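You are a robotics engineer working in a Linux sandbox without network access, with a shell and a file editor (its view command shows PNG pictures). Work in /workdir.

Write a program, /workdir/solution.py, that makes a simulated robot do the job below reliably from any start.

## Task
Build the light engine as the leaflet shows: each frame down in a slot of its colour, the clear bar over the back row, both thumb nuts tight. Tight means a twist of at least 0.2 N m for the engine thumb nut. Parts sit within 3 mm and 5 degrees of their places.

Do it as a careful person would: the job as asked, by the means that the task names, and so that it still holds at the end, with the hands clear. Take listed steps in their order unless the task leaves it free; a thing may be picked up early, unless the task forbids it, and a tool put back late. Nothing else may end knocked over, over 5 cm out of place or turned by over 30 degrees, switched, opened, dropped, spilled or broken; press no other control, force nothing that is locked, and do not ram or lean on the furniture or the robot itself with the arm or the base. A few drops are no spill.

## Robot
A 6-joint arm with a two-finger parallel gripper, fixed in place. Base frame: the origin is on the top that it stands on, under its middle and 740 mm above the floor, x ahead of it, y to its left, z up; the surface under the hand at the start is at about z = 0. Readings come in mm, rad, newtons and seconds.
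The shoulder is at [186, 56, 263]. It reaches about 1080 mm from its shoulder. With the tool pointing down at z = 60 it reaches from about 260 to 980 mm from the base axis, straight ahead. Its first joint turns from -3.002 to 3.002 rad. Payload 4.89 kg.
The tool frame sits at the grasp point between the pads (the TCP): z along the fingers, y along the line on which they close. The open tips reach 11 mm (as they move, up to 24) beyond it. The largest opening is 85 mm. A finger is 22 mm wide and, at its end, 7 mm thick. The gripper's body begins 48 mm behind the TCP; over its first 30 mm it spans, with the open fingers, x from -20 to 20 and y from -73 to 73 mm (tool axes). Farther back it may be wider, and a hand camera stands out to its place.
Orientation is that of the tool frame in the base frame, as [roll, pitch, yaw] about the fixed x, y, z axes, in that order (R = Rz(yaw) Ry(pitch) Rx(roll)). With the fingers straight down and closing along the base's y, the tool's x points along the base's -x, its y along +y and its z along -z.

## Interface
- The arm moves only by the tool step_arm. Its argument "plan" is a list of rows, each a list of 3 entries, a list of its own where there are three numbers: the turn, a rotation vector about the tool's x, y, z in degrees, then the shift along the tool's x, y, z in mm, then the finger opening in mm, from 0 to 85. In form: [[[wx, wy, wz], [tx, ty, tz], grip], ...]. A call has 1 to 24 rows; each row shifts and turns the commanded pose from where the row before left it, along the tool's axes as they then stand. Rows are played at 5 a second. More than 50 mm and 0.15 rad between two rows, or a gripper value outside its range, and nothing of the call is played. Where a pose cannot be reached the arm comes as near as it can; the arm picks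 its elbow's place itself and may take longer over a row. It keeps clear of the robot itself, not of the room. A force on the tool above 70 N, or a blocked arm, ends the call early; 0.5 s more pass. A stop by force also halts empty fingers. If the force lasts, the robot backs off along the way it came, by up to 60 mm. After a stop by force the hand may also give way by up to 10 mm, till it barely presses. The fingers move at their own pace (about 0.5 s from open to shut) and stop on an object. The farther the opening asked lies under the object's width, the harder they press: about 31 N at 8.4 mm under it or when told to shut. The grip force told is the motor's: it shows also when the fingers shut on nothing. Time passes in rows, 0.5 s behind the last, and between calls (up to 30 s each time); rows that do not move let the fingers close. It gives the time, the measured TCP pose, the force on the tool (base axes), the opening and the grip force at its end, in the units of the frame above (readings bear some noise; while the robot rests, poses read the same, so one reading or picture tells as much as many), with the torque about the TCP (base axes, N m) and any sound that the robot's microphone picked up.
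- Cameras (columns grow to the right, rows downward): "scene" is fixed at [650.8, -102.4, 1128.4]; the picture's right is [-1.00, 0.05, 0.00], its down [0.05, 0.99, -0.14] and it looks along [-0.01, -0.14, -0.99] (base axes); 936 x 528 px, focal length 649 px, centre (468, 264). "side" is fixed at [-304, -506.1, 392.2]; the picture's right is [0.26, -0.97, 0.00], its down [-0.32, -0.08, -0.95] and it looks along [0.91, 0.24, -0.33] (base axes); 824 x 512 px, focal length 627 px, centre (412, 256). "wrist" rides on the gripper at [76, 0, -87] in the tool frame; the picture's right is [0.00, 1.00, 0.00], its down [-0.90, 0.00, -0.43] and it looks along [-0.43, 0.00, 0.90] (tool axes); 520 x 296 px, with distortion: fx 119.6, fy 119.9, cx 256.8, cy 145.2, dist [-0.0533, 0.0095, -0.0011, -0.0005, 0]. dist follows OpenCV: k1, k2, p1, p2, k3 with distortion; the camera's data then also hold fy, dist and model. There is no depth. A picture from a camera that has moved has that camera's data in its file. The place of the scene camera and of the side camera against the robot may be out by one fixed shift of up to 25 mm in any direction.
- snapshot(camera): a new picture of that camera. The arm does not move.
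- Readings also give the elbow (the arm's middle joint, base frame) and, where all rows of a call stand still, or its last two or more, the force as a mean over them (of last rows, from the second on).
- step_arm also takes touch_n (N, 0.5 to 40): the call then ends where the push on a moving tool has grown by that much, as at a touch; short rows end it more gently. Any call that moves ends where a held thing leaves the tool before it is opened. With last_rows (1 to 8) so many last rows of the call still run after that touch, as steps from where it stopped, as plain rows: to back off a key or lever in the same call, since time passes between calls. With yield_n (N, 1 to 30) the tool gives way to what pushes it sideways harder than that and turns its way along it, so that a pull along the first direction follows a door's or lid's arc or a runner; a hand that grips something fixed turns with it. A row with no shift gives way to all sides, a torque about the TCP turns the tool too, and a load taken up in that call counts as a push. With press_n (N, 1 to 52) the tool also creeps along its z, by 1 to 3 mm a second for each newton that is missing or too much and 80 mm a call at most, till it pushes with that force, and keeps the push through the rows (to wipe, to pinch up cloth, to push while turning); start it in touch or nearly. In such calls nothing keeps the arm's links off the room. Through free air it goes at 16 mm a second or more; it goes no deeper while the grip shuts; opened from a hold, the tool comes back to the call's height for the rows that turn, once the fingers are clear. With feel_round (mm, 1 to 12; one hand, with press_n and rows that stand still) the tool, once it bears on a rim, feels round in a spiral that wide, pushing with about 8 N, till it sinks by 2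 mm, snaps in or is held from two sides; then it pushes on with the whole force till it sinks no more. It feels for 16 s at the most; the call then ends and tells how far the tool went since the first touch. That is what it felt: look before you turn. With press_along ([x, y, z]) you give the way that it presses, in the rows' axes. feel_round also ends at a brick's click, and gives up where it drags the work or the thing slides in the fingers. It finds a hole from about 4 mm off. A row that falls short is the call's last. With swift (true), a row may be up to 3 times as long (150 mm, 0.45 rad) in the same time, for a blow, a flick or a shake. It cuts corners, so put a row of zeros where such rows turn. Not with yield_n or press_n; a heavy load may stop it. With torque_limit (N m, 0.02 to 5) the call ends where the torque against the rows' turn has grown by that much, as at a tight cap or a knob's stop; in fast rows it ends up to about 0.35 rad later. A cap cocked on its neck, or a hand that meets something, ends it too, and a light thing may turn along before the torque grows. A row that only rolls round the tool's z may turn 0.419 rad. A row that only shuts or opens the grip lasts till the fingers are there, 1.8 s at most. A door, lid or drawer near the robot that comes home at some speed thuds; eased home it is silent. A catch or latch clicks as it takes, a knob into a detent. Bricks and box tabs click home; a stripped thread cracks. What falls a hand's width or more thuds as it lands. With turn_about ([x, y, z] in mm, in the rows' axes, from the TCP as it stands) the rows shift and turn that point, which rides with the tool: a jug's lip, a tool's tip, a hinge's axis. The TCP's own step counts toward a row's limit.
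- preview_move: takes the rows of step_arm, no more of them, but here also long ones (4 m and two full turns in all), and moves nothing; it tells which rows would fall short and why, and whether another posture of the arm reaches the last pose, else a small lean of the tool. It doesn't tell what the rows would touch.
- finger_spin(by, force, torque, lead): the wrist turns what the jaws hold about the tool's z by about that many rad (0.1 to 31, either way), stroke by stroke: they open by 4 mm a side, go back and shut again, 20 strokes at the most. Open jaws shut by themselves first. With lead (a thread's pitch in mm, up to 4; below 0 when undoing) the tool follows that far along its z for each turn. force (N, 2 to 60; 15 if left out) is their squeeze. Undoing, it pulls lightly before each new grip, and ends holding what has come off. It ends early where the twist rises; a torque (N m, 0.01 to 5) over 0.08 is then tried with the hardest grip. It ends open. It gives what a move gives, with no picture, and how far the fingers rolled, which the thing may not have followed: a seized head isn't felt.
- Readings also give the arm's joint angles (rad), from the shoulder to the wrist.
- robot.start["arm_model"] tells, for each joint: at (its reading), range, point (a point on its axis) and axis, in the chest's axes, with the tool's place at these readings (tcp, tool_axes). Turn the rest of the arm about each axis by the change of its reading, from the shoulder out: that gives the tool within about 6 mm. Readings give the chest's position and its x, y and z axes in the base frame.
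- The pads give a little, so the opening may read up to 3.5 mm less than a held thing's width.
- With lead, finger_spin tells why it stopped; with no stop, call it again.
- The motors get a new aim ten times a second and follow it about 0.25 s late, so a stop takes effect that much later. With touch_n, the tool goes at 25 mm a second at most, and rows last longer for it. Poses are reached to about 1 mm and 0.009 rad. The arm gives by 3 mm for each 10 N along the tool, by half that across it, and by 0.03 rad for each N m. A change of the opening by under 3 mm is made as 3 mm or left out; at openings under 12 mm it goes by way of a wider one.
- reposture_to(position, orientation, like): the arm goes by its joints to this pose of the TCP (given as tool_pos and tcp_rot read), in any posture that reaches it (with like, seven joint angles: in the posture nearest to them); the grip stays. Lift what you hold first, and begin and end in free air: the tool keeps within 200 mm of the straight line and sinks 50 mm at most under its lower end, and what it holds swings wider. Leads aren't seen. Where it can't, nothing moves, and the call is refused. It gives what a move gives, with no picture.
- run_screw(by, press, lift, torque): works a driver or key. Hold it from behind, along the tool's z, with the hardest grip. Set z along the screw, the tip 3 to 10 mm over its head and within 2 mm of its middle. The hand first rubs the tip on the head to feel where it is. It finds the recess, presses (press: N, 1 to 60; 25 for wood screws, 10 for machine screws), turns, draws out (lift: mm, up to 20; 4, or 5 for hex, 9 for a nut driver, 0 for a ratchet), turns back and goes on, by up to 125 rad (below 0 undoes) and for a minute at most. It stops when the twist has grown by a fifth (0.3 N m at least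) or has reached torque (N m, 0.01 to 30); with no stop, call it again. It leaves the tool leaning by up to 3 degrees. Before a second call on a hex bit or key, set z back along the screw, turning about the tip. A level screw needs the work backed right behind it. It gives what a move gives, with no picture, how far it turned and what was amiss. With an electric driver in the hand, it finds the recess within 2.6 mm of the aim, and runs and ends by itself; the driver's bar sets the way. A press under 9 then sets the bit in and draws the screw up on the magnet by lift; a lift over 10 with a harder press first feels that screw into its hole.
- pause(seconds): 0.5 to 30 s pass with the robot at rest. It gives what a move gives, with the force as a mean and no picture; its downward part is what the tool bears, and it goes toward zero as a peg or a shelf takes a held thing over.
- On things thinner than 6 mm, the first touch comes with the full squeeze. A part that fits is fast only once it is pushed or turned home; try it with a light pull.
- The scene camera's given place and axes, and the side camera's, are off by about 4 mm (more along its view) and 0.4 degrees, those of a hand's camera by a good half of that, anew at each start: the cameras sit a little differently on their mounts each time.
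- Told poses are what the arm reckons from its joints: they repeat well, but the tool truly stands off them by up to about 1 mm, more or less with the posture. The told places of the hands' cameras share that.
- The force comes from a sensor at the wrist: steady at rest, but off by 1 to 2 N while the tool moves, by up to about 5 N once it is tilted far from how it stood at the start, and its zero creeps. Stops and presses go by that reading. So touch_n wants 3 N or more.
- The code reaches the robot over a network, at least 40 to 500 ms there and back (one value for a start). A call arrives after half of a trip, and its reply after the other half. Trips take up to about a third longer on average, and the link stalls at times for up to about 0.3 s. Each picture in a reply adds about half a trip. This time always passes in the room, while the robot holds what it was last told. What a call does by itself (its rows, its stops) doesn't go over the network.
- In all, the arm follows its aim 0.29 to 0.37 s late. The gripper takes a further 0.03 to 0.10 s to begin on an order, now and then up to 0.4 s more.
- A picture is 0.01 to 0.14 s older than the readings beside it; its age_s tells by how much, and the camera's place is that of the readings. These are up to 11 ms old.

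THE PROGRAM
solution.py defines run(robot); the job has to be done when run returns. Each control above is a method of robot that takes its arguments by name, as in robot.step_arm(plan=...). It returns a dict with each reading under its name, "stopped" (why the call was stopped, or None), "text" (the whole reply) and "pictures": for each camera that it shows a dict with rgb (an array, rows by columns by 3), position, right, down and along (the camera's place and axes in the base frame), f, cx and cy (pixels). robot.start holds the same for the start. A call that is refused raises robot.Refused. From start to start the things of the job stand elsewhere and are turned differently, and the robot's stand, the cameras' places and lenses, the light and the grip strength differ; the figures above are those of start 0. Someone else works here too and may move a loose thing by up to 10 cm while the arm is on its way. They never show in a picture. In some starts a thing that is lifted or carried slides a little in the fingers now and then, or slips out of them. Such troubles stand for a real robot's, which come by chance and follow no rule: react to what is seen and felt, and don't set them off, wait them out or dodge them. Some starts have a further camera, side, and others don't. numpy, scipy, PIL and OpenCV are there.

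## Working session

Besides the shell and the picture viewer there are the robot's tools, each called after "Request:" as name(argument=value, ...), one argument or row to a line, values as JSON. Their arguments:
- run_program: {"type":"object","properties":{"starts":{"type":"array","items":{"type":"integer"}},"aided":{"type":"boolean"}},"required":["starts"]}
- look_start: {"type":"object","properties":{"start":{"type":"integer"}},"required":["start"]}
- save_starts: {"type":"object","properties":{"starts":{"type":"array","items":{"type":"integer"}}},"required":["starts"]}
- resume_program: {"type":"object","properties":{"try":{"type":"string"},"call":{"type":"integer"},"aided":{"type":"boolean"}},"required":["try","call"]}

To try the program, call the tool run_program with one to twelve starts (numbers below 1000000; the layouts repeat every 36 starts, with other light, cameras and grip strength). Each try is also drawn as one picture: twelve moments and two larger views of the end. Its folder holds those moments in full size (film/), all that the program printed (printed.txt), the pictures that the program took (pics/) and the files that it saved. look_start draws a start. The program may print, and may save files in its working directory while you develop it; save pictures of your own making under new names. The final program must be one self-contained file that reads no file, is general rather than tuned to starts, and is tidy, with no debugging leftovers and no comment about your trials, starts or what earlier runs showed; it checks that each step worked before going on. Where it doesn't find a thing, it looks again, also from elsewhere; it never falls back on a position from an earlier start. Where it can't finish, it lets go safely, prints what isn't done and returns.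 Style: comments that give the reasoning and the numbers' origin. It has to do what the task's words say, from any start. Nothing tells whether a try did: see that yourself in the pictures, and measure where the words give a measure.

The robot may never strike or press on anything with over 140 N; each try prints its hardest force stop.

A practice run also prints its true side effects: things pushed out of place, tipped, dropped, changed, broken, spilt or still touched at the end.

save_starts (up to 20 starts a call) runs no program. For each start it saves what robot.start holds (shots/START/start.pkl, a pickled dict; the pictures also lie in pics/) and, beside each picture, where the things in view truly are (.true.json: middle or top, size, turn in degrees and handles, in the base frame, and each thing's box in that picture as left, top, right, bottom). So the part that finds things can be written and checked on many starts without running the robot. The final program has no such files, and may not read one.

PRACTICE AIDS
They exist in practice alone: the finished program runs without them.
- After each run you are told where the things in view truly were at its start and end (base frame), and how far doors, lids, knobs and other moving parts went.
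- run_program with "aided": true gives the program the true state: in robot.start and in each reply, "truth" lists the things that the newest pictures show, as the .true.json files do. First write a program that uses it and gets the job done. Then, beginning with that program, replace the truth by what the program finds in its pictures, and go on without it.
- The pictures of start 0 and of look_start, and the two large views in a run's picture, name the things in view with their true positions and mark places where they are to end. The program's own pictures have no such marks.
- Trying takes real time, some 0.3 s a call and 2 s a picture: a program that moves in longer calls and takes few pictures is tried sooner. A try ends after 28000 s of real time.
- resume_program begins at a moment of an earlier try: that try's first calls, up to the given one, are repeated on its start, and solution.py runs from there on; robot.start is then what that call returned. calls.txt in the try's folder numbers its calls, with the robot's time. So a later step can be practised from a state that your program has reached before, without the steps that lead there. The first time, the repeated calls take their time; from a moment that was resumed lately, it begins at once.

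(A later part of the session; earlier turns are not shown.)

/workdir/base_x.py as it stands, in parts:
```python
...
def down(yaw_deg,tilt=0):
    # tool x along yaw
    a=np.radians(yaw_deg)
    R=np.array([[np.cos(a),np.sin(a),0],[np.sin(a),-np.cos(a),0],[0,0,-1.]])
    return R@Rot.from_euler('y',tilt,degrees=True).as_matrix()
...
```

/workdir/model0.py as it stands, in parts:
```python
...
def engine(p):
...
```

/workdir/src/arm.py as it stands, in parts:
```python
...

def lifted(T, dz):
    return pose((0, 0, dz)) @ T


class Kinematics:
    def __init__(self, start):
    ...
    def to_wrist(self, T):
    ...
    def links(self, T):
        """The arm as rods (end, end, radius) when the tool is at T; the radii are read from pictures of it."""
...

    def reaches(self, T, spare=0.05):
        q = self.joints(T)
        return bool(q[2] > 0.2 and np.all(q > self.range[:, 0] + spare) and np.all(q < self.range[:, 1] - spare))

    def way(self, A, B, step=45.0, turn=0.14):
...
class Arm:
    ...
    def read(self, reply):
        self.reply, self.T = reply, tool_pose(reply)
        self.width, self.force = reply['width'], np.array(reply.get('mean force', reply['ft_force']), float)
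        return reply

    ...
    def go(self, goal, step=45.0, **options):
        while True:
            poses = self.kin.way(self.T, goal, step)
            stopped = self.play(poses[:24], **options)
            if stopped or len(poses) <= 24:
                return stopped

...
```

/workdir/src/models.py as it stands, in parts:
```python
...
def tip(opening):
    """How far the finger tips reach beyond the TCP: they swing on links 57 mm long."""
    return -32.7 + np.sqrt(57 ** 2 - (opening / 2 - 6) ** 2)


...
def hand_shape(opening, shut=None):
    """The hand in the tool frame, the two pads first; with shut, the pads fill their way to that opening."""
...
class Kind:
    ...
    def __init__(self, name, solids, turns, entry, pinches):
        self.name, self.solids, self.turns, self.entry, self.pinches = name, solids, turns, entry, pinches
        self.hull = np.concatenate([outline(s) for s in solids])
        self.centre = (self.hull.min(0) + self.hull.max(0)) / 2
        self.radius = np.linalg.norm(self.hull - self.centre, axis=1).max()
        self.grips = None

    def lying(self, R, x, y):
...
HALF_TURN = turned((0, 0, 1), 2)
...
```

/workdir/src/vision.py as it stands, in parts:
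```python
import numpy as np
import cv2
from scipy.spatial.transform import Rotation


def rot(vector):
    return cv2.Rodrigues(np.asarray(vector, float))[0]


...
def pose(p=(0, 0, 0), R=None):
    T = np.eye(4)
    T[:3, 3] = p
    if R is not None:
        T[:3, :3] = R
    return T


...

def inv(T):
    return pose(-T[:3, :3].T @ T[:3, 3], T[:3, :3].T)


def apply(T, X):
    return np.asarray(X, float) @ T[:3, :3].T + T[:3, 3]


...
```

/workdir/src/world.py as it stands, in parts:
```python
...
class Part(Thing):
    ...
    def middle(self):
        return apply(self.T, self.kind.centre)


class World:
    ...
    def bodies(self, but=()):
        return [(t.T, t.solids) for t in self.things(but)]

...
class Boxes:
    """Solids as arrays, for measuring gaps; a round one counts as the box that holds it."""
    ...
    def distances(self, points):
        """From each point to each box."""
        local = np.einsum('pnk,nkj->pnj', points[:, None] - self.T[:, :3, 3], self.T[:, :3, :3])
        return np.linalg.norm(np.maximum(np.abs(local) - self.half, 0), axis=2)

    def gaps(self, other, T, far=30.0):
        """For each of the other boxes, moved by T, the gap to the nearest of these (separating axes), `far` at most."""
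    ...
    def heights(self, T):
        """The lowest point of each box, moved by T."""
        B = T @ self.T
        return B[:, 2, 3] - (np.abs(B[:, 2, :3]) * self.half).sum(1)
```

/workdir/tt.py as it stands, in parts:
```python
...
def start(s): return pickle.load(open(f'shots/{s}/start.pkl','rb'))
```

```bash
cd /workdir && cat src/world.py src/sight.py
```

```text
from models import *

# ---------------------------------------------------------------------------------------------
# What is known to stand where, and how near the robot comes to it.
# ---------------------------------------------------------------------------------------------

BENCH = ((-690, 690), (-470, 390))    # the table top round the engine, which is bolted to it


class Thing:
    def __init__(self, name, solids, T=None):
        self.name, self.solids, self.T = name, solids, T


class Part(Thing):
    """A loose part; T is None while it isn't known where it lies, and while it is in the hand."""

    def __init__(self, kind):
        super().__init__(kind.name, kind.solids)
        self.kind = kind
        self.rack = None        # the rack that it still stands in
        self.tumbled = False    # it has fallen or been knocked, and may lie any way up
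        self.fitted = False

    def middle(self):
        return apply(self.T, self.kind.centre)


class World:
    def __init__(self):
        self.engine, self.leaflet = Thing('engine', engine_shape()), Thing('leaflet', leaflet_shape())
        self.stand = Thing('stand', stand_shape(), pose())
        self.racks = [Thing('rack', rack_shape()) for _ in range(2)]
        frames, nut = {colour: frame_kind(colour) for colour, *_ in SLOTS}, nut_kind()
        # Each kind with its seat in the engine's frame, in the leaflet's order. The lens has its
        # flange in the guides at y = -36; a nut first rests 6 turns of 1 mm above the bar.
        self.steps = ([(prism_kind(), flat(-52, 0, DECK))] + [(frames[c], flat(x, y, DECK, turn)) for c, x, y, turn in SLOTS]
                      + [(fan_kind(), flat(113, 0, DECK)), (lens_kind(), flat(-52, -64, DECK)), (bar_kind(), flat(0, BACK_ROW, POST_TOP))]
                      + [(nut, flat(x, BACK_ROW, STUD_TOP - nut.entry)) for x in (-POST_X, POST_X)])
        self.parts = [Part(kind) for kind, _ in self.steps]

    def things(self, but=()):
        return [t for t in [self.engine, self.leaflet, self.stand] + self.racks + self.parts if t.T is not None and t not in but]

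    def bodies(self, but=()):
        return [(t.T, t.solids) for t in self.things(but)]

    def on_bench(self, X, margin=0.0):
        local = apply(inv(self.engine.T), X)
        return np.all([(local[..., k] > lo + margin) & (local[..., k] < hi - margin) for k, (lo, hi) in enumerate(BENCH)], axis=0)


class Boxes:
    """Solids as arrays, for measuring gaps; a round one counts as the box that holds it."""

    def __init__(self, bodies):
        self.T = np.array([T @ s.T for T, solids in bodies for s in solids])
        self.half = np.array([s.half for _, solids in bodies for s in solids])

    def distances(self, points):
        """From each point to each box."""
        local = np.einsum('pnk,nkj->pnj', points[:, None] - self.T[:, :3, 3], self.T[:, :3, :3])
        return np.linalg.norm(np.maximum(np.abs(local) - self.half, 0), axis=2)

    def gaps(self, other, T, far=30.0):
        """For each of the other boxes, moved by T, the gap to the nearest of these (separating axes), `far` at most."""
        B = T @ other.T
        j, i = np.nonzero(self.distances(B[:, :3, 3]) < np.linalg.norm(other.half, axis=1)[:, None] + far)
        gaps = np.full(len(B), far)
        if len(i):
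            a, b = self.T[i, :3, :3].transpose(0, 2, 1), B[j, :3, :3].transpose(0, 2, 1)
            axes = np.concatenate([a, b, np.cross(a[:, :, None], b[:, None]).reshape(-1, 9, 3)], 1)
            apart = np.abs(axes @ (B[j, :3, 3] - self.T[i, :3, 3])[..., None])
            apart -= np.abs(axes @ a.transpose(0, 2, 1)) @ self.half[i, :, None] + np.abs(axes @ b.transpose(0, 2, 1)) @ other.half[j, :, None]
            length = np.linalg.norm(axes, axis=2)
            np.minimum.at(gaps, j, np.where(length > 0.01, apart[..., 0] / np.maximum(length, 0.01), -1e3).max(1))
        return gaps

    def heights(self, T):
        """The lowest point of each box, moved by T."""
        B = T @ self.T
        return B[:, 2, 3] - (np.abs(B[:, 2, :3]) * self.half).sum(1)
from world import *

# ---------------------------------------------------------------------------------------------
# Finding things in pictures.
# ---------------------------------------------------------------------------------------------

# Colours as they look once a picture is balanced so that the table has its own.
PAINT = {name: np.array(rgb, np.float32) for name, rgb in {
    'table': (150, 175, 152), 'plate': (140, 140, 146), 'deck': (98, 98, 101), 'label': (185, 185, 178),
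    'guide': (28, 29, 28), 'stud': (120, 120, 120), 'red': (150, 42, 42), 'green': (48, 105, 58), 'blue': (48, 68, 135),
    'brown': (80, 60, 54), 'yellow': (195, 160, 55), 'purple': (95, 55, 140), 'orange': (195, 100, 45),
    'teal': (55, 135, 138), 'pink': (190, 115, 145), 'white': (190, 190, 188)}.items()}
TABLE = PAINT['table']
FRAME_COLOURS = tuple(sorted({colour for colour, *_ in SLOTS}))


def whole(view):
    return 0, 0, view.w, view.h


def ground(view, z=0.0):
    """Where the ray of each pixel meets the height z; far away for rays that don't point down."""
    x, y = view.rays(1)
    d = np.dstack([x, y, np.ones_like(x)]) @ view.T[:3, :3].T
    return view.T[:3, 3] + d * ((z - view.T[2, 3]) / np.minimum(d[..., 2:], -1e-3))


def off_colour(image, colour, dim, bright):
    """How far pixels are from a colour that may be lit more or less brightly."""
    light = (image * colour).sum(-1) / np.maximum((colour * colour).sum(-1), 1.0)
    return np.linalg.norm(image - np.clip(light, dim, bright)[..., None] * colour, axis=-1)


def balance(view, world):
    """Evens out colour cast, exposure and uneven light, by the table's colour round each pixel."""
    view.bench = world.on_bench(ground(view))
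    bare = view.bench & (view.valid > 0) & (render(view, world.bodies(), whole(view), 1)[0] == 0)
    soft = blur(view.rgb, 0.7)
    tone = np.median(soft[bare], axis=0)
    weight = (bare & (off_colour(soft, tone, 0.75, 1.3) < 8)).astype(np.float32)
    local = (smooth(soft * weight[..., None], 24) + 0.01 * tone) / (smooth(weight, 24)[..., None] + 0.01)
    view.rgb = view.rgb * TABLE / local


def strange(view, bodies):
    """For each pixel, from 0 to 1: it shows something that is neither the table nor one of the bodies."""
    label, _, faces, _ = render(view, bodies, whole(view), 1)
    image, weight = blur(view.rgb, 0.6), view.valid + 1e-3
    for _ in range(2):
        sums = np.stack([np.bincount(label.ravel(), (image[..., c] * weight).ravel(), len(faces)) for c in range(3)], 1)
        colours = (sums / (np.bincount(label.ravel(), weight.ravel(), len(faces))[:, None] + 1e-6)).astype(np.float32)
        colours[0] = TABLE
        weight = view.valid / (1 + ((image - colours[label]) ** 2).sum(2) / 30 ** 2) + 1e-3
    # The table's hue is true to 2 levels and shadows take up to a quarter of its light; painted
    # and shiny things vary more.
    bare = cv2.erode((label == 0).astype(np.uint8), np.ones((3, 3), np.uint8)) > 0
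    expected = blur(colours[label], 1.0)
    odd = np.where(bare, off_colour(image, expected, 0.72, 1.2) / 5 - 1, off_colour(image, expected, 0.65, 1.5) / 10 - 1.2)
    return np.clip(odd, 0, 1), label


def likeness(view, paint):
    """For each pixel, from 0 to 1: its colour could be that paint's."""
    image = blur(view.rgb, 0.6)
    brass = np.clip((image[..., 0] - image[..., 2]) / (image[..., 0] + 20) * 6 - 1, 0, 1) * (image[..., 0] > 0.9 * image[..., 1])
    black = np.clip((95 - image.max(2)) / 20, 0, 1)
    if paint in FRAME_COLOURS:
        return np.clip(2 - off_colour(image, PAINT[paint], 0.4, 1.5) / (6 + 0.04 * image.sum(2)), 0, 1)
    return {'brass': brass, 'black': black, 'flange': 1 - black}.get(paint, 1 - brass)


class Evidence:
    """What a view shows beyond the known bodies. Unless the thing sought may lie anywhere, only the bare table counts."""

    def __init__(self, view, bodies, anywhere=False):
        self.view, self.known = view, {}
        self.odd, label = strange(view, bodies)
        self.bare = cv2.erode((label == 0).astype(np.uint8), np.ones((3, 3), np.uint8)) > 0
        self.counts = view.valid * (view.bench | (label > 0) if anywhere else view.bench & self.bare)

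    def marks(self, paint):
        """+1 where a thing of that paint shows, -1 where it surely isn't, 0 where nothing can be told."""
        if paint not in self.known:
            like = likeness(self.view, paint)
            self.known[paint] = (self.odd * like - np.where(self.bare, 1 - self.odd * (1 + like) / 2, (1 - self.odd) * (1 - like))) * self.counts
        return self.known[paint]

    def strike(self, T, solids):
        """A thing has been found here, so these pixels tell nothing more."""
        covered = (render(self.view, [(T, solids)], whole(self.view), 1)[0] > 0).astype(np.uint8)
        self.counts, self.known = self.counts * (1 - cv2.dilate(covered, np.ones((3, 3), np.uint8))), {}


class Silhouette:
    """Compares a shape's outline, paint by paint, with the evidence of one or more views."""

    def __init__(self, solids, evidence):
        solids = [s for s in solids if s.paint not in ('pane.', 'label.', 'ribbon', 'easel')]
        names = [s.paint.strip('.') if s.paint.strip('.') in FRAME_COLOURS + ('brass', 'black', 'flange') else 'grey' for s in solids]
        paints = sorted(set(names))
        shapes = [outline(s) for s in solids]
        self.points, self.ends = np.concatenate(shapes), np.cumsum([len(s) for s in shapes])[:-1]
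        self.middles, self.codes = np.array([s.T[:3, 3] for s in solids]), [paints.index(n) + 1 for n in names]
        self.centre = (self.points.min(0) + self.points.max(0)) / 2
        self.views = [e.view for e in evidence]
        self.marks = [np.array([np.max([e.marks(p) for p in paints], 0)] + [e.marks(p) for p in paints]) for e in evidence]

    def draw(self, T, margin):
        """For each view: which pixels the shape covers, and the marks there (outside it, those of any of its paints)."""
        for view, marks in zip(self.views, self.marks):
            uv = view.project(apply(T, self.points))
            x0, y0 = np.clip(uv.min(0) - margin, 0, (view.w - 1, view.h - 1)).astype(int)
            x1, y1 = np.clip(uv.max(0) + margin + 2, (x0 + 1, y0 + 1), (view.w, view.h)).astype(int)
            mask = np.zeros((y1 - y0, x1 - x0), np.uint8)
            shapes = np.split(np.round(8 * (uv - (x0, y0))).astype(np.int32), self.ends)
            for k in np.argsort(-np.linalg.norm(apply(T, self.middles) - view.T[:3, 3], axis=1)):
                cv2.fillConvexPoly(mask, cv2.convexHull(shapes[k]), self.codes[k], shift=3)
            yield mask > 0, np.choose(mask, marks[:, y0:y1, x0:x1])

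    def gain(self, T):
        return sum(float(marks[inside].sum()) for inside, marks in self.draw(T, 0))

    def share(self, T):
        """From 0 to 1: the outline is filled, and nothing is left over round it."""
        good = bad = 0.0
        for inside, marks in self.draw(T, 6):
            far, near = (cv2.dilate(inside.astype(np.uint8), np.ones((k, k), np.uint8)) for k in (11, 3))
            good += np.maximum(marks[inside], 0).sum()
            bad += (0.5 - np.minimum(marks[inside], 0.5)).sum() / 1.5 + np.maximum(marks[far > near], 0).sum()
        return good / (good + bad + 5)

    def climb(self, T, steps, rounds=3):
        """Moves T uphill by ever smaller steps: shifts (mm) along the base axes and turns (degrees) about them."""
        best, moves = self.gain(T), np.diag(steps)[np.flatnonzero(steps)]
        for _ in range(rounds):
            for _ in range(12):
                middle = apply(T, self.centre)
                tries = [pose(middle + d[:3], rot(np.radians(d[3:]))) @ pose(-middle) @ T for d in np.r_[moves, -moves]]
                gains = [self.gain(t) for t in tries]
                if max(gains) <= best:
                    break
                best, T = max(gains), tries[int(np.argmax(gains))]
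            moves = moves / 2
        return T

    def patches(self, k=0):
        """The marked patches of a view: (pixel at the middle, count of pixels)."""
        _, _, stats, middles = cv2.connectedComponentsWithStats((self.marks[k][0] > 0.3).astype(np.uint8))
        return [(m, s[cv2.CC_STAT_AREA]) for m, s in zip(middles[1:], stats[1:]) if s[cv2.CC_STAT_AREA] >= 20]

    def standing(self, pixel, yaws):
        """The upright pose on the table, near a pixel of the first view, whose outline fits best: (share, pose)."""
        middle = ray_point(self.views[0], pixel, self.centre[2])
        tries = sorted((pose(middle, rot_z(yaw)) @ pose(-self.centre) for yaw in yaws), key=self.gain)[-3:]
        step = max(4.0, np.ptp(self.points, axis=0).max() / 25)
        T = max((self.climb(T, (step, step, 0, 0, 0, 8)) for T in tries), key=self.gain)
        return self.share(T), T


def fit(views, others, solids, T, spread, pivot=None, softs=(1.5, 1, 0.5, 0, 0), margin=8):
    """Moves a body from T until its drawing matches the views. `spread` is how far it may be off (mm and
    degrees) along and about the axes of `pivot`. Gives the pose and the last Match of each view."""
    start = pose(T[:3, 3]) if pivot is None else pivot
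    shape, P = placed(inv(start) @ T, solids), start
    firm = np.diag(1 / (np.maximum(spread, 1e-3) * ([1.0] * 3 + [np.pi / 180] * 3)) ** 2)
    for soften in softs:
        H, g, matches = firm.copy(), -firm @ offset(start, P), []
        for view in views:
            window = view.window(P, shape, margin + 2 * soften)
            if min(window[2] - window[0], window[3] - window[1]) > 8:
                matches.append(Match(view, [(P, shape)] + others, window, 2 if soften > 1 else 3, soften))
                h, b = matches[-1].normal(0)
                H, g = H + h / 9, g + b / 9    # neighbouring pixels err alike, so about one in nine counts
        P = nudged(P, np.linalg.solve(H, g))
    return P @ inv(start) @ T, matches


def sample(view, X, image):
    uv = view.project(X).astype(np.float32)
    return cv2.remap(image, uv[..., 0], uv[..., 1], cv2.INTER_LINEAR)


def find_engine(view, around, reach, turns):
    """Correlates the engine's plan with the picture laid flat on the deck's height; gives (score, pose)."""
    step, half = 4.0, np.array([188, 112])
    X = np.dstack(np.meshgrid(*(np.arange(-h, h + 0.1, step / 3) for h in half), [0.0]))
    plan = np.tile(TABLE, X.shape[:2] + (1,))
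    for s in sorted(engine_shape(), key=lambda s: s.T[2, 3] + s.half[2]):
        plan[np.all(np.abs(apply(inv(s.T), X)[..., :2]) < s.half[:2], axis=2)] = PAINT[s.paint.strip('.')]
    plan = blur(plan, 2)[::3, ::3]
    xs, ys = (np.arange(-h - reach, h + reach + 0.1, step) for h in half)
    X, image, found = np.dstack(np.meshgrid(xs, ys, [DECK])), blur(view.rgb, 1.0), []
    image[view.valid == 0] = image.mean((0, 1))
    for turn in turns:
        T = around @ flat(0, 0, 0, turn)
        _, score, _, (i, j) = cv2.minMaxLoc(cv2.matchTemplate(sample(view, apply(T, X), image), plan, cv2.TM_CCOEFF_NORMED))
        found.append((score, T @ flat(xs[i] + half[0], ys[j] + half[1])))
    return max(found, key=lambda f: f[0])


def ray_point(view, pixel, z):
    x, y = (r[int(round(pixel[1])), int(round(pixel[0]))] for r in view.rays(1))
    d = view.T[:3, :3] @ (x, y, 1)
    return view.T[:3, 3] + d * (z - view.T[2, 3]) / min(d[2], -1e-3)


def spot(view, world, wanted, near=None, reach=np.inf):
    """Looks for things that stand upright on the bare table; the best match takes its patch, then the
    next best. Gives (share, pose) by thing."""
    evidence = Evidence(view, world.bodies(wanted))
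    found, tried, left = {}, {}, list(wanted)
    while left:
        offers = []
        for thing in {t.name: t for t in reversed(left)}.values():
            solids = thing.solids + [box('grey', (-18, 18), (P[1, 3] - 3, P[1, 3] + 3), (6, 46)) for P in POCKETS if thing.name == 'rack']
            shape = Silhouette(solids, [evidence])
            for pixel, count in shape.patches():
                key, p = (thing.name, count, *pixel), ray_point(view, pixel, 10)
                if key not in tried and (near is None or np.linalg.norm((p - near)[:2]) < reach):
                    size = next(shape.draw(flat(p[0], p[1]), 0))[0].sum()
                    if 0.3 * size < count < 25 * size:
                        tried[key] = shape.standing(pixel, range(0, {'nut': 1, 'lens': 360}.get(thing.name, 180), 15))
                if key in tried:
                    offers.append((*tried[key], thing, solids))
        share, T, thing, solids = max(offers, key=lambda offer: offer[0], default=(0, None, None, None))
        if share < 0.5:
            break
        found[thing] = share, T
        left.remove(thing)
        evidence.strike(T, solids)
    return found


def find_leaflet(view, world):
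    """The leaflet stands on the table behind the engine; None if it doesn't show there."""
    shape = Silhouette(world.leaflet.solids, [Evidence(view, world.bodies([world.leaflet]))])
    tries = [world.engine.T @ flat(x, y, 0, yaw) for x in range(-200, 201, 50) for y in range(110, 300, 40) for yaw in (-15, 0, 15)]
    T = shape.climb(max(tries, key=shape.gain), (24, 24, 0, 0, 0, 6), 5)
    inside, marks = next(shape.draw(T, 0))
    return T if (marks[inside] > 0).sum() > 0.6 * (marks[inside] != 0).sum() + 200 else None


def colour_of(match, body, paint):
    """The mean colour that a Match found on a body's faces of one paint, and on how many pixels."""
    faces = [k for k, face in enumerate(match.faces) if face[:2] == (body, paint)]
    area = match.area[faces].sum()
    return match.area[faces] @ match.colours[faces] / max(area, 1e-6), area


def colour_name(colour):
    """The frame colour that comes nearest, and how far off it is for its brightness."""
    misses = [off_colour(colour, PAINT[name], 0.45, 1.5) / (20 + np.linalg.norm(colour)) for name in FRAME_COLOURS]
    return FRAME_COLOURS[int(np.argmin(misses))], min(misses)


def rod(a, b, radius):
    z = (b - a) / np.linalg.norm(b - a)
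    x = np.cross(z, np.eye(3)[np.argmin(np.abs(z))])
    x /= np.linalg.norm(x)
    return Solid('arm.', pose((a + b) / 2, np.c_[x, np.cross(z, x), z]), (2 * radius, 2 * radius, np.linalg.norm(b - a) + 1.6 * radius), True)


def mask_robot(view, world, kin, T, opening, grow):
    """Leaves out the pixels that show the robot, and `grow` pixels round them."""
    robot = [(T, hand_shape(opening)), (pose(), world.stand.solids + [rod(*r) for r in kin.links(T)])]
    hidden = (render(view, robot, whole(view), 1)[0] > 0).astype(np.uint8)
    view.valid = 1.0 - cv2.dilate(hidden, cv2.getStructuringElement(cv2.MORPH_ELLIPSE, (2 * grow + 1,) * 2)).astype(np.float32)
```

```bash
cd /workdir && cat t17.py xbase.py mk.py tt.py model1.py && cat x9.py
```

```text
import sys; sys.path.insert(0,'src')
from sight import *
from arm import *
from tt import *
from mont import mont
import time, multiprocessing as mp
cv2.setNumThreads(1)
np.set_printoptions(suppress=True,precision=1,linewidth=200)
def draw(v,bodies):
    lab=render(v,bodies,whole(v),1)[0]>0
    im=np.clip(v.rgb,0,255).astype(np.uint8); im[v.valid==0]//=3
    im[lab!=cv2.erode(lab.astype(np.uint8),np.ones((3,3)))]=(255,0,0)
    return im[:,:,::-1].copy()
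def one(s):
    t0=time.time()
    S=start(s);v=View(S['pictures']['scene']);W=World();k=Kinematics(S)
    mask_robot(v,W,k,tool_pose(S),85,8)
    c=ray_point(v,v.c,0)
    sc,E=find_engine(v,flat(c[0],c[1]),400,range(0,360,4))
    E,_=fit([v],[],W.engine.solids,E,(20,20,0,0,0,5),softs=(3,3,2,1))
    W.engine.T=E; E2,_=fit([v],[],W.engine.solids,E,(20,20,20,.5,.5,.5),v.T,(2,1,.5,.5)); v.T=E@inv(E2)@v.T
    t1=time.time()
    balance(v,W)
    L=W.leaflet.T=find_leaflet(v,W); ls=L is not None; L=E if L is None else L
    t2=time.time()
    F=spot(v,W,W.racks+[p for p in W.parts if p.name not in PAINT])
    for t,(sh,T) in F.items(): t.T=T
    t3=time.time()
    l=inv(E)@L
    cols=[]
    for r in W.racks:
        if r.T is None: continue
        sol=r.solids+[Solid('f%d'%i if q.paint=='white' else q.paint,P@q.T,2*q.half) for i,P in enumerate(POCKETS) for q in frame_shape('white')]
        r.T,M=fit([v],W.bodies([r]),sol,r.T,(5,5,0,0,0,3))
        c=[colour_of(M[0],0,'f%d'%i) for i in range(7)]
        cols.append(' '.join('%s%.2f'%(colour_name(a)[0][:3],colour_name(a)[1]) if b>10 else '-' for a,b in c))
        import pickle; pickle.dump(c,open('/tmp/col_%d_%d.pkl'%(s,len(cols)),'wb'))
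    out='%d eng %.2f leaf %.2f %s %.0f | '%(s,sc,ls,l[:2,3],yaw_of(l))+' '.join('%s %.2f'%(t.name,f[0]) for t,f in F.items())
    for t in truth(s):
        for n in ('prism','zoom lens'):
            if n in t['name']:
                p=[p for p in W.parts if p.name==n.split()[-1]][0]
                if p.T is not None: out+=' | %s %.0f'%(p.T[:2,3]-t['centre'][:2],(yaw_of(p.T)-t['yaw']+45)%90-45 if n=='prism' else (yaw_of(p.T)-t['yaw']+180)%360-180)
    print(out,cols,'t %.1f %.1f %.1f'%(t1-t0,t2-t1,t3-t2),flush=True)
    return draw(v,W.bodies([W.stand]))
if __name__=='__main__':
    ss=[int(a) for a in sys.argv[1:]] or starts()
    with mp.Pool(2) as p: ims=p.map(one,ss,1)
    for i in range(0,len(ss),12): mont(ims[i:i+12],'v/a%d.png'%(i//12),3,0.7,labels=ss[i:i+12])
import pickle
np.set_printoptions(suppress=True,precision=2,linewidth=200)
ENG=flat(499.45,-270.29,0,0.01)
class X(Arm):
    shots=[]
    def log(s,tag):
        r=s.reply
        print(tag,'t',r['time'],'p',r['tool_pos'],'rot',r['tcp_rot'],'F',r['ft_force'],'M',r['torque'],'w',r['width'],r['finger_force'],'stop',str(r['stopped'])[:70])
    def snap(s,tag,cam='wrist'):
        r=s.robot.snapshot(camera=cam);P=dict(r['pictures'][cam]);P.update(tag=tag,cam=cam,T=s.T,width=s.width,tool_pos=s.reply['tool_pos'],tcp_rot=s.reply['tcp_rot'])
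        s.shots.append(P);pickle.dump(s.shots,open('shots.pkl','wb'))
    def over(s,T,z=150):
        if s.T[2,3]<z-2: s.shift((0,0,z-s.T[2,3]))
        s.go(lifted(T,z-T[2,3]))
def tip(w): return -32.7+np.sqrt(57**2-(w/2-6)**2)
import sys,re
out=[]
for f in sys.argv[1:]:
    out.append(re.sub(r'^from (vision|arm|models|world|sight|plan) import \*\n','',open(f).read(),flags=re.M))
open('solution.py','w').write('\n\n'.join(out))
import json,glob,pickle,numpy as np
def truth(s):
    out=[]
    for f in sorted(glob.glob(f'shots/{s}/pics/*.true.json')):
        for t in json.load(open(f))['things']:
            if not any(o['name']==t['name'] and o['centre']==t['centre'] for o in out): out.append(t)
    return out
def starts(): return sorted(int(p.split('/')[1]) for p in glob.glob('shots/*'))
def start(s): return pickle.load(open(f'shots/{s}/start.pkl','rb'))
from shapefit import *
EP=dict(px=178.,py0=-100.,py1=102.,pz=3.5,dx=174.,dy0=-30.,dy1=100.,dz=10.,lx0=-88.,lx1=-16.,ly0=-96.,
 tx0=28.,tx1=138.,ty0=-77.5,ty1=-47.,postd=15.,postz=50.5,studd=5.,studz=69.,rowg=34.,side=34.,
 gin=19.,gout=21.3,glip=14.6,gw=3.7,gwo=6.1,gz=31.,pl=13.8,pw=6.1,
 fx=113.,fy=0.,fin=21.,fout=23.3,flip=16.7,fw=6.7,fwo=9.,fz=28.,qin=15.8,qout=18.4,qlip=7.7,qz=18.,
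 ly=-36.,lin=27.,lout=29.6,llip=23.3,lw=3.5,lwo=6.2,lz=31.,post=164.,x1=60.,pitch=26.)
def slots1(g):
    return [('red',-52-g.side,0,90),('green',-52,g.rowg,0),('blue',-52+g.side,0,90),('brown',-128,76,45),('brown',-128,0,-45),('brown',24,0,45),
      ('yellow',24,76,45),('purple',-52,76,45),('orange',-128,38,0),('orange',-90,76,90)]+[(c,g.x1+g.pitch*i,76,90) for i,c in enumerate(['teal','pink','white','white'])]
def engine1(p):
    g=type('o',(),p)
    S=[box('plate',(-g.px,g.px),(g.py0,g.py1),(0,g.pz)),box('deck',(-g.dx,g.dx),(g.dy0,g.dy1),(g.pz,g.dz)),box('deck',(g.lx0,g.lx1),(g.ly0,g.dy0),(g.pz,g.dz)),box('label.',(g.tx0,g.tx1),(g.ty0,g.ty1),(0,g.pz+.2))]
    for c,x,y,a in slots1(g):
        Q=channels(g.gin,g.gout,g.glip,g.gw,g.gwo,(g.dz,g.gz))
        if a==45:
            Q+=[box(c+'.',(0,g.pl),(-g.pw,g.pw),(5,g.dz+.1))]+[Solid(c+'.',flat(-7,s*1.2,7.5,s*14),(15,6,5.2)) for s in (-1,1)]
        else: Q+=[box(c+'.',(-g.pl,g.pl),(-g.pw,g.pw),(5,g.dz+.1))]
        S+=placed(flat(x,y,0,a),Q)
    S+=placed(flat(g.fx,g.fy),channels(g.fin,g.fout,g.flip,g.fw,g.fwo,(g.dz,g.fz)))
    S+=placed(flat(-52,0),channels(g.qin,g.qout,g.qlip,g.qin,g.qout,(g.dz,g.qz)))
    S+=placed(flat(-52,g.ly),channels(g.lin,g.lout,g.llip,g.lw,g.lwo,(g.dz,g.lz)))
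    for x in (-g.post,g.post): S+=[disc('guide.',x,76,(g.dz,g.postz),g.postd),disc('stud',x,76,(g.postz,g.studz),g.studd)]
    return S
import pickle
from scipy.optimize import least_squares
def load12():
    return [pickle.load(open(f'runs/00{k}_start12/shots.pkl','rb')) for k in (4,5,7)]
def calib(obs,T,free=(0,1,2,5),verbose=True):
    free=list(free)
    def un(x):
        d=np.zeros(6);d[free]=x[6:];return d
    def res(x,ret=False):
        out=[]
        for T0,C,H in obs:
            d=offset(nudged(T,un(x))@C,nudged(T0,x[:6]))
            cov=np.linalg.inv(H)*9+np.diag([0.2**2]*3+[0.0007**2]*3)
            if ret:
                W=nudged(T0,x[:6])@inv(C); print(np.round(offset(nudged(T,un(x)),W)*[1,1,1,57.3,57.3,57.3],2))
            out.append(np.linalg.cholesky(np.linalg.inv(cov)).T@d)
        return np.r_[np.concatenate(out),x[:3]/3,x[3:6]/0.006]
    r=least_squares(res,np.zeros(6+len(free)),x_scale='jac');print(r.x.round(4),round(r.cost,1))
    if verbose: res(r.x,True)
    return r.x[:6],nudged(T,un(r.x))
def pick(a,T,op,hold=0):
    a.grip(op); a.over(T,140); a.go(lifted(T,25)); a.trim(lifted(T,25)); a.snap('prepick'); a.go(T,5,touch_n=5); a.trim(T)
    a.grip(hold); a.log('gripped'); a.snap('gripped'); a.shift((0,0,20),5); a.shift((0,0,80),20); a.log('up')
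    return a.width>5
def trial(a,T,entry,offs,shots=True):
    for d in offs:
        G=T@pose((d[0],d[1],0),rot_z(d[2]))
        H=lifted(G,entry+4)
        a.go(H); a.trim(H); e=offset(T,a.T)
        if a.width<5: print('lost'); return
        if shots and d is offs[0]: a.snap('hover %s'%(d,))
        print(d,'err',e[:2],np.degrees(e[3:]),end=' ')
        for k in range(3):
            z=a.T[2,3]
            a.shift((0,0,T[2,3]-3-z),1.5,touch_n=8)
            print('|',offset(T,a.T)[:3].round(1),a.force,end=' ')
            if a.T[2,3]-T[2,3]<1 or z-a.T[2,3]<0.3: break
        print()
        if d is not offs[-1]: a.shift((0,0,H[2,3]-a.T[2,3]),5)
def short(r): return {k:v for k,v in r.items() if k not in ('text','joint angles','elbow','chest position','chest axes','pictures')}
def run(robot):
    a=X(robot)
    global ENG
    ref=np.array([[247.0, -410.0], [235.0, -376.0], [223.0, -342.0], [211.0, -308.0], [199.0, -274.0], [187.0, -240.0], [175.0, -206.0], [749.0, -402.0], [748.0, -366.0], [748.0, -330.0], [747.0, -294.0], [746.0, -258.0], [745.0, -222.0], [744.0, -186.0], [146.0, -485.0], [902.0, -254.0]]); tr=robot.start['truth']; tr=tr['things'] if isinstance(tr,dict) else tr
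    d=np.array([np.array(t['centre'][:2])-ref[np.argmin(np.linalg.norm(ref-t['centre'][:2],axis=1))] for t in tr]); print(d.T); d=d.mean(0); D=pose((d[0],d[1],0)); ENG=D@ENG
    a.go(hand((456,-400,300),180))
    T=D@flat(496.6,-501.2,0,-4.14)@hand((0,0,6+tip(12)),180)
    if not pick(a,T,26): return
    T=ENG@hand((0,76,52.5+6+tip(12)),180); a.over(T,140)
    trial(a,T,19,[(0,0,0)])
    a.grip(24); a.log('released'); a.shift((0,0,45),10); a.snap('after')
    G=hand((0,0,11),0,15)@pose((0,0,-tip(24)))
    if not pick(a,D@flat(295.5,-144.3,0,170)@G,42): return
    T=flat(420,-470,0,170)@G; a.over(T,130); a.go(lifted(T,5)); a.shift((0,0,-8),1,touch_n=4); a.log('down'); p=(a.T@inv(G))[:3,3]; a.grip(40); a.shift((0,0,30),10); a.snap('nut')
    if not pick(a,hand((p[0],p[1],9+tip(24)),-90),42): return
    T=ENG@hand((164,76,56.5+9+tip(24)),-90); a.over(T,150)
    H=lifted(T,20); a.go(H); a.trim(H); a.snap('nuthover'); a.log('hover')
    a.shift((0,0,-20),1,touch_n=5); a.log('touch'); a.snap('nuton')
    for i in range(8):
        r=a.read(robot.finger_spin(by=12.5,force=15,lead=1.0,torque=0.3)); print(short(r)); a.snap('spun')
        if r['stopped']: break
    a.snap('spun','side')
```

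View /workdir/start0/pics/000_scene.png

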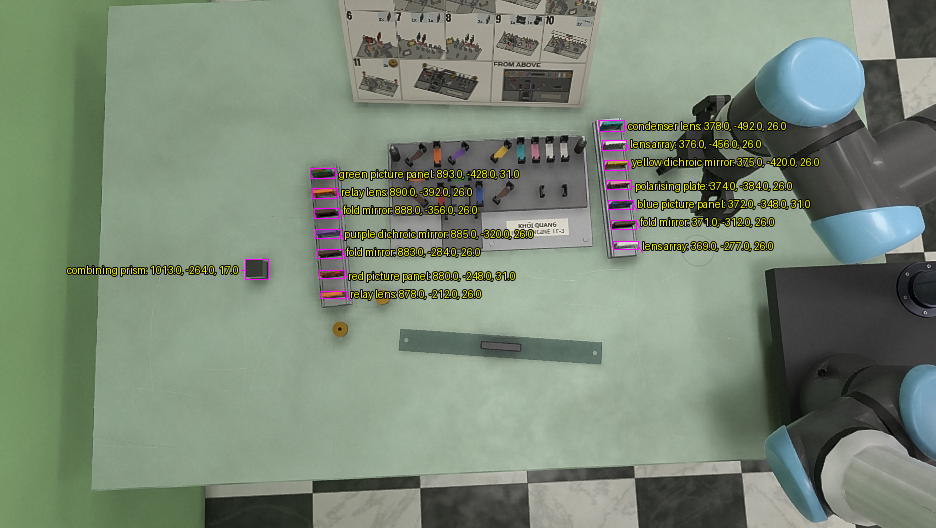

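View /workdir/start0/pics/000_side.png

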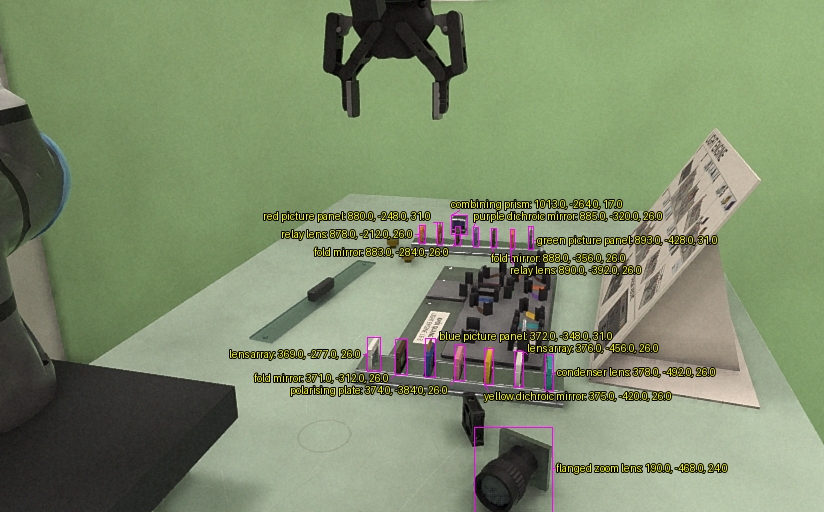

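```bash
cd /workdir && cat > src/plan.py <<'EOF'
from world import *

# ---------------------------------------------------------------------------------------------
# Choosing grips and routes.
# ---------------------------------------------------------------------------------------------

CRUISE = 60.0    # everything that moves keeps this height on its way: no loose part stands taller than 56 mm
LIFT = 45.0      # a part is drawn straight up by this much, out of any pocket and past its neighbours


class Grips:
    """Every way to hold a kind of part: the tool's pose G in the part's frame, the width between the
    pads, how sure the hold is (1 or more is sure) and a cost."""

    def __init__(self, kind):
        rows = []
        for pinch in kind.pinches:
            weight = apply(inv(pinch.T), kind.centre)[[0, 2]]
            for turn in np.radians(np.arange(0, 360, 7.5)):
                axes = np.array([[np.cos(turn), np.sin(turn)], [np.sin(turn), -np.cos(turn)]])
                (a, b), (a0, b0) = axes @ pinch.bear.T, axes @ weight
                sides, depths = a0 + np.arange(-24, 25, 3.0), b.min() + np.arange(3.5, 38, 2.0)

                def under_pad(points, value=1.0):
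                    a, b = axes @ points.T
                    return ((np.abs(a - sides[:, None]) < 11) * value) @ ((b < depths[:, None]) & (b > depths[:, None] - 37.5)).T

                area = under_pad(pinch.bear)
                mid_a, mid_b = (under_pad(pinch.bear, c) / np.maximum(area, 1) for c in (a, b))
                # A good hold is large, lies in the middle of the pad and near the part's own middle.
                cost = (pinch.cost + 3 * np.maximum(1 - area / pinch.area, 0) + 0.05 * np.abs(mid_a - sides[:, None])
                        + 0.03 * np.abs(mid_a - a0) + 0.01 * np.abs(mid_b - b0))
                usable = area > np.minimum(0.3 * pinch.area, 45)
                if pinch.spare is not None:
                    usable &= under_pad(pinch.spare) == 0
                frame = pinch.T @ pose(R=rot([0, np.pi - turn, 0]))
                for i, j in zip(*np.nonzero(usable & (cost < cost.min() + 2.5))):
                    G = frame @ pose((-sides[i], 0, depths[j] - tip(pinch.width)))
                    rows += [(G @ S, pinch.width, area[i, j] / pinch.area, cost[i, j]) for S in HALF_TURN]
        self.G, self.width, self.sure, self.cost = (np.array(column) for column in zip(*rows))
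        self.own = Boxes([(pose(), kind.solids)])


@functools.lru_cache(None)
def grips_of(kind):
    return Grips(kind)


@functools.lru_cache(None)
def hand_boxes(opening, shut=None):
    return Boxes([(pose(), hand_shape(opening, shut))])


def tilt_of(T):
    """Degrees between the fingers and straight down."""
    return np.degrees(np.arccos(np.clip(-T[..., 2, 2], -1, 1)))


class Stance:
    """The hand round a part: tool pose, the opening with which it comes and goes, and a cost."""

    def __init__(self, T, opening, cost):
        self.T, self.opening, self.cost = T, opening, cost


class Move:
    """One transfer: the grip G and its width, where it is taken and where it is let go."""

    def __init__(self, G, width, pick, place, final):
        self.G, self.width, self.pick, self.place, self.final = G, width, pick, place, final


class Planner:
    def __init__(self, world, kin):
        self.world, self.kin = world, kin
        self.barred = []    # tool poses that the robot has declined or where the hand met something

    def obstacles(self, but=()):
        return Boxes(self.world.bodies(but))

    def arm_is_clear(self, T, obstacles):
        """The links beyond the shoulder keep 15 mm from the table and from all that stands on it."""
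        balls = np.array([np.r_[a + (b - a) * f, r] for a, b, r in self.kin.links(T)[3:] for f in np.linspace(0, 1, 7)])
        return min((obstacles.distances(balls[:, :3]).min(1) - balls[:, 3]).min(), (balls[:, 2] - balls[:, 3]).min()) > 15

    def is_free(self, T, body, obstacles, margin=8.0, floor=CRUISE - 4):
        return (self.kin.reaches(T) and body.heights(T).min() > floor and obstacles.gaps(body, T, margin + 1).min() > margin
                and self.arm_is_clear(T, obstacles))

    def stance(self, T, G, width, own, obstacles):
        """How the hand fits round a part with the tool at T; None if it doesn't."""
        if any(np.linalg.norm(T[:3, 3] - B[:3, 3]) < 12 and np.trace(T[:3, :3].T @ B[:3, :3]) > 2.99 for B in self.barred):
            return None
        if not (self.kin.reaches(T) and self.kin.reaches(lifted(T, LIFT))):
            return None
        best = None
        for slack in (6, 10, 14):
            hand = hand_boxes(width + slack, width)
            # The table's height is known better than the places of the things on it.
            gap = min(obstacles.gaps(hand, T, 6).min(), 2 * hand.heights(T).min() + 0.5)
            if gap < 1.5 or own.gaps(hand_boxes(width + slack, width + 2), G, 3).min() < 0.3:
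                break
            cost = 0.06 * (6 - min(gap, 6)) ** 2 + 0.01 * (14 - slack) ** 2
            if best is None or cost < best.cost:
                best = Stance(T, width + slack, cost)
        if best is None or not self.arm_is_clear(T, obstacles):
            return None
        if min(obstacles.gaps(hand_boxes(best.opening), lifted(T, dz), 3).min() for dz in (20, LIFT, 80)) < 1.5:
            return None
        best.cost += lean_cost(tilt_of(T))
        return best

    def transfer(self, part, goals, now, final):
        """The best Move that takes a part from where it lies to one of the goal poses; None if there is none."""
        kind, grips, obstacles = part.kind, grips_of(part.kind), self.obstacles([part])
        ends = [np.array([T @ S for T in poses for S in kind.turns])[:, None] @ grips.G for poses in ([part.T], goals)]
        # A seat is entered only with a fair hold and a nearly upright hand.
        limits = (68, 38 if final else 68)
        pad = np.array([[x, 0, 0, 1] for x in (-11, 11)], float)[None].repeat(len(grips.G), 0)
        pad[..., 2] = tip(grips.width)[:, None]
        bounds = [np.where((tilt_of(T) < limit) & (np.einsum('sgj,gkj->sgk', T[..., 2, :], pad).min(2) > 0.5), lean_cost(tilt_of(T)), np.inf)
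                  for T, limit in zip(ends, limits)]
        bound = np.where(final & (grips.sure < 0.5), np.inf, grips.cost + bounds[0].min(0) + bounds[1].min(0))
        best, least, budget = None, np.inf, 2500
        for g in np.argsort(bound):
            if bound[g] >= least - 0.02 or budget <= 0:
                break
            options = [[T for T in poses[np.isfinite(b[:, g]), g] if self.kin.reaches(lifted(T, LIFT))] for poses, b in zip(ends, bounds)]
            if not all(options):
                continue
            budget -= len(options[0]) * (1 if best is None else 15)
            picks = [s for s in (self.stance(T, grips.G[g], grips.width[g], grips.own, obstacles) for T in options[0]) if s]
            places = picks and [s for s in (self.stance(T, grips.G[g], grips.width[g], grips.own, obstacles) for T in options[1]) if s]
            for pick, place in itertools.product(picks, places):
                rolls = [self.kin.to_wrist(T)[5] for T in (now, pick.T, place.T)]
                cost = grips.cost[g] + pick.cost + place.cost + 0.02 * np.abs(np.diff(rolls)).sum()
                if cost < least:
                    best, least = Move(grips.G[g], grips.width[g], pick, place, final), cost
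        return best

    def raised(self, T, body, height):
        """T lifted until the body's lowest point has that height, and drawn towards the base if that is out of reach."""
        T = lifted(T, max(0.0, height - body.heights(T).min()))
        inward = np.r_[(self.kin.base - T[:3, 3])[:2], 0]
        tries = (pose(inward * d / np.linalg.norm(inward)) @ T for d in range(0, 200, 10))
        return next((P for P in tries if self.kin.reaches(P)), T)

    def route(self, A, B, body, obstacles):
        """The corners of the lowest clear way from A to B: up, across and down. None if there is none."""
        if all(self.is_free(T, body, obstacles) for T in self.kin.way(A, B, 12, 0.08)):
            return [B]
        for height in CRUISE + np.arange(0, 330, 15):
            a, b = self.raised(A, body, height), self.raised(B, body, height)
            if all(self.is_free(T, body, obstacles) for T in [a] + self.kin.way(a, b, 12, 0.08)):
                return [a, b, B]
        return None


def lean_cost(tilt):
    return 0.025 * tilt + 0.0004 * tilt ** 2
EOF
python3 - <<'EOF'
import re
s=open('src/vision.py').read()
s=s.replace("import numpy as np\nimport cv2\nfrom scipy.spatial.transform import Rotation\n","import functools\nimport itertools\n\nimport cv2\nimport numpy as np\nfrom scipy.optimize import least_squares, linear_sum_assignment\nfrom scipy.spatial.transform import Rotation\n")
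s=s.replace("def inv(T):","def lifted(T, dz):\n    return pose((0, 0, dz)) @ T\n\n\ndef inv(T):")
open('src/vision.py','w').write(s)
s=open('src/arm.py').read()
s=s.replace("def lifted(T, dz):\n    return pose((0, 0, dz)) @ T\n\n\n","")
s=s.replace("q[2] > 0.2 and","0.25 < q[2] < 2.74 and").replace("spare=0.05","spare=0.1")
open('src/arm.py','w').write(s)
s=open('src/models.py').read()
s=s.replace("        self.grips = None\n","")
open('src/models.py','w').write(s)
s=open('t17.py').read()
s=s.replace("    out='%d eng","    pickle.dump(dict(engine=W.engine.T,leaflet=W.leaflet.T,racks=[r.T for r in W.racks],parts=[p.T for p in W.parts]),open('lay/%d.pkl'%s,'wb'))\n    out='%d eng").replace("import pickle; ","")
open('t17.py','w').write(s)
EOF
mkdir -p lay; export OMP_NUM_THREADS=1 OPENBLAS_NUM_THREADS=1; time python3 t17.py > /tmp/t17.txt; tail -3 /tmp/t17.txt; python3 -c "
import pickle;S=pickle.load(open('shots/0/start.pkl','rb'));print(S['arm_model']['range'],S.keys())"
```

```text
37 eng 0.89 leaf 1.00 [-147.1  160.6] -2 | rack 0.92 nut 0.86 bar 0.83 nut 0.82 lens 0.77 rack 0.76 fan 0.76 | [-15.   -8.1] -2 ['whi0.02 bro0.07 whi0.19 pin0.07 yel0.10 whi0.02 tea0.07', 'gre0.14 ora0.01 bro0.08 pur0.07 bro0.05 - -'] t 1.9 0.3 1.3
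38 eng 0.86 leaf 1.00 [ 20.  167.4] -7 | nut 0.93 prism 0.93 rack 0.93 bar 0.87 nut 0.87 rack 0.86 fan 0.86 lens 0.85 | [ 1. -0.] 0 | [ 2.3 -0.3] 3 ['tea0.05 whi0.03 yel0.05 pin0.06 blu0.19 bro0.06 whi0.03', 'gre0.10 ora0.01 bro0.04 pur0.08 bro0.04 ora0.11 ora0.05'] t 1.8 0.3 1.8
40 eng 0.88 leaf 1.00 [121.1 187. ] 2 | nut 0.94 rack 0.94 fan 0.91 prism 0.91 bar 0.89 rack 0.87 nut 0.86 lens 0.82 | [-6.4 -8.1] -1 | [-5.  -7.6] 1 ['whi0.03 bro0.03 blu0.16 pin0.06 yel0.03 whi0.03 tea0.03', 'ora0.04 ora0.10 bro0.03 pur0.10 bro0.03 ora0.04 gre0.12'] t 1.8 0.3 1.7
[[-2.96706, 2.96706], [-1.65806, 1.95477], [0.0, 0.0], [0.03491, 2.86234], [-1.15192, 4.76475], [-2.96706, 2.96706], [-3.05433, 3.05433]] dict_keys(['stopped', 'text', 'time', 'tool_pos', 'tcp_rot', 'ft_force', 'torque', 'width', 'finger_force', 'joint angles', 'elbow', 'chest position', 'chest axes', 'pictures', 'arm_model'])
real	1m23.305s
user	2m37.034s
sys	0m3.995s
```

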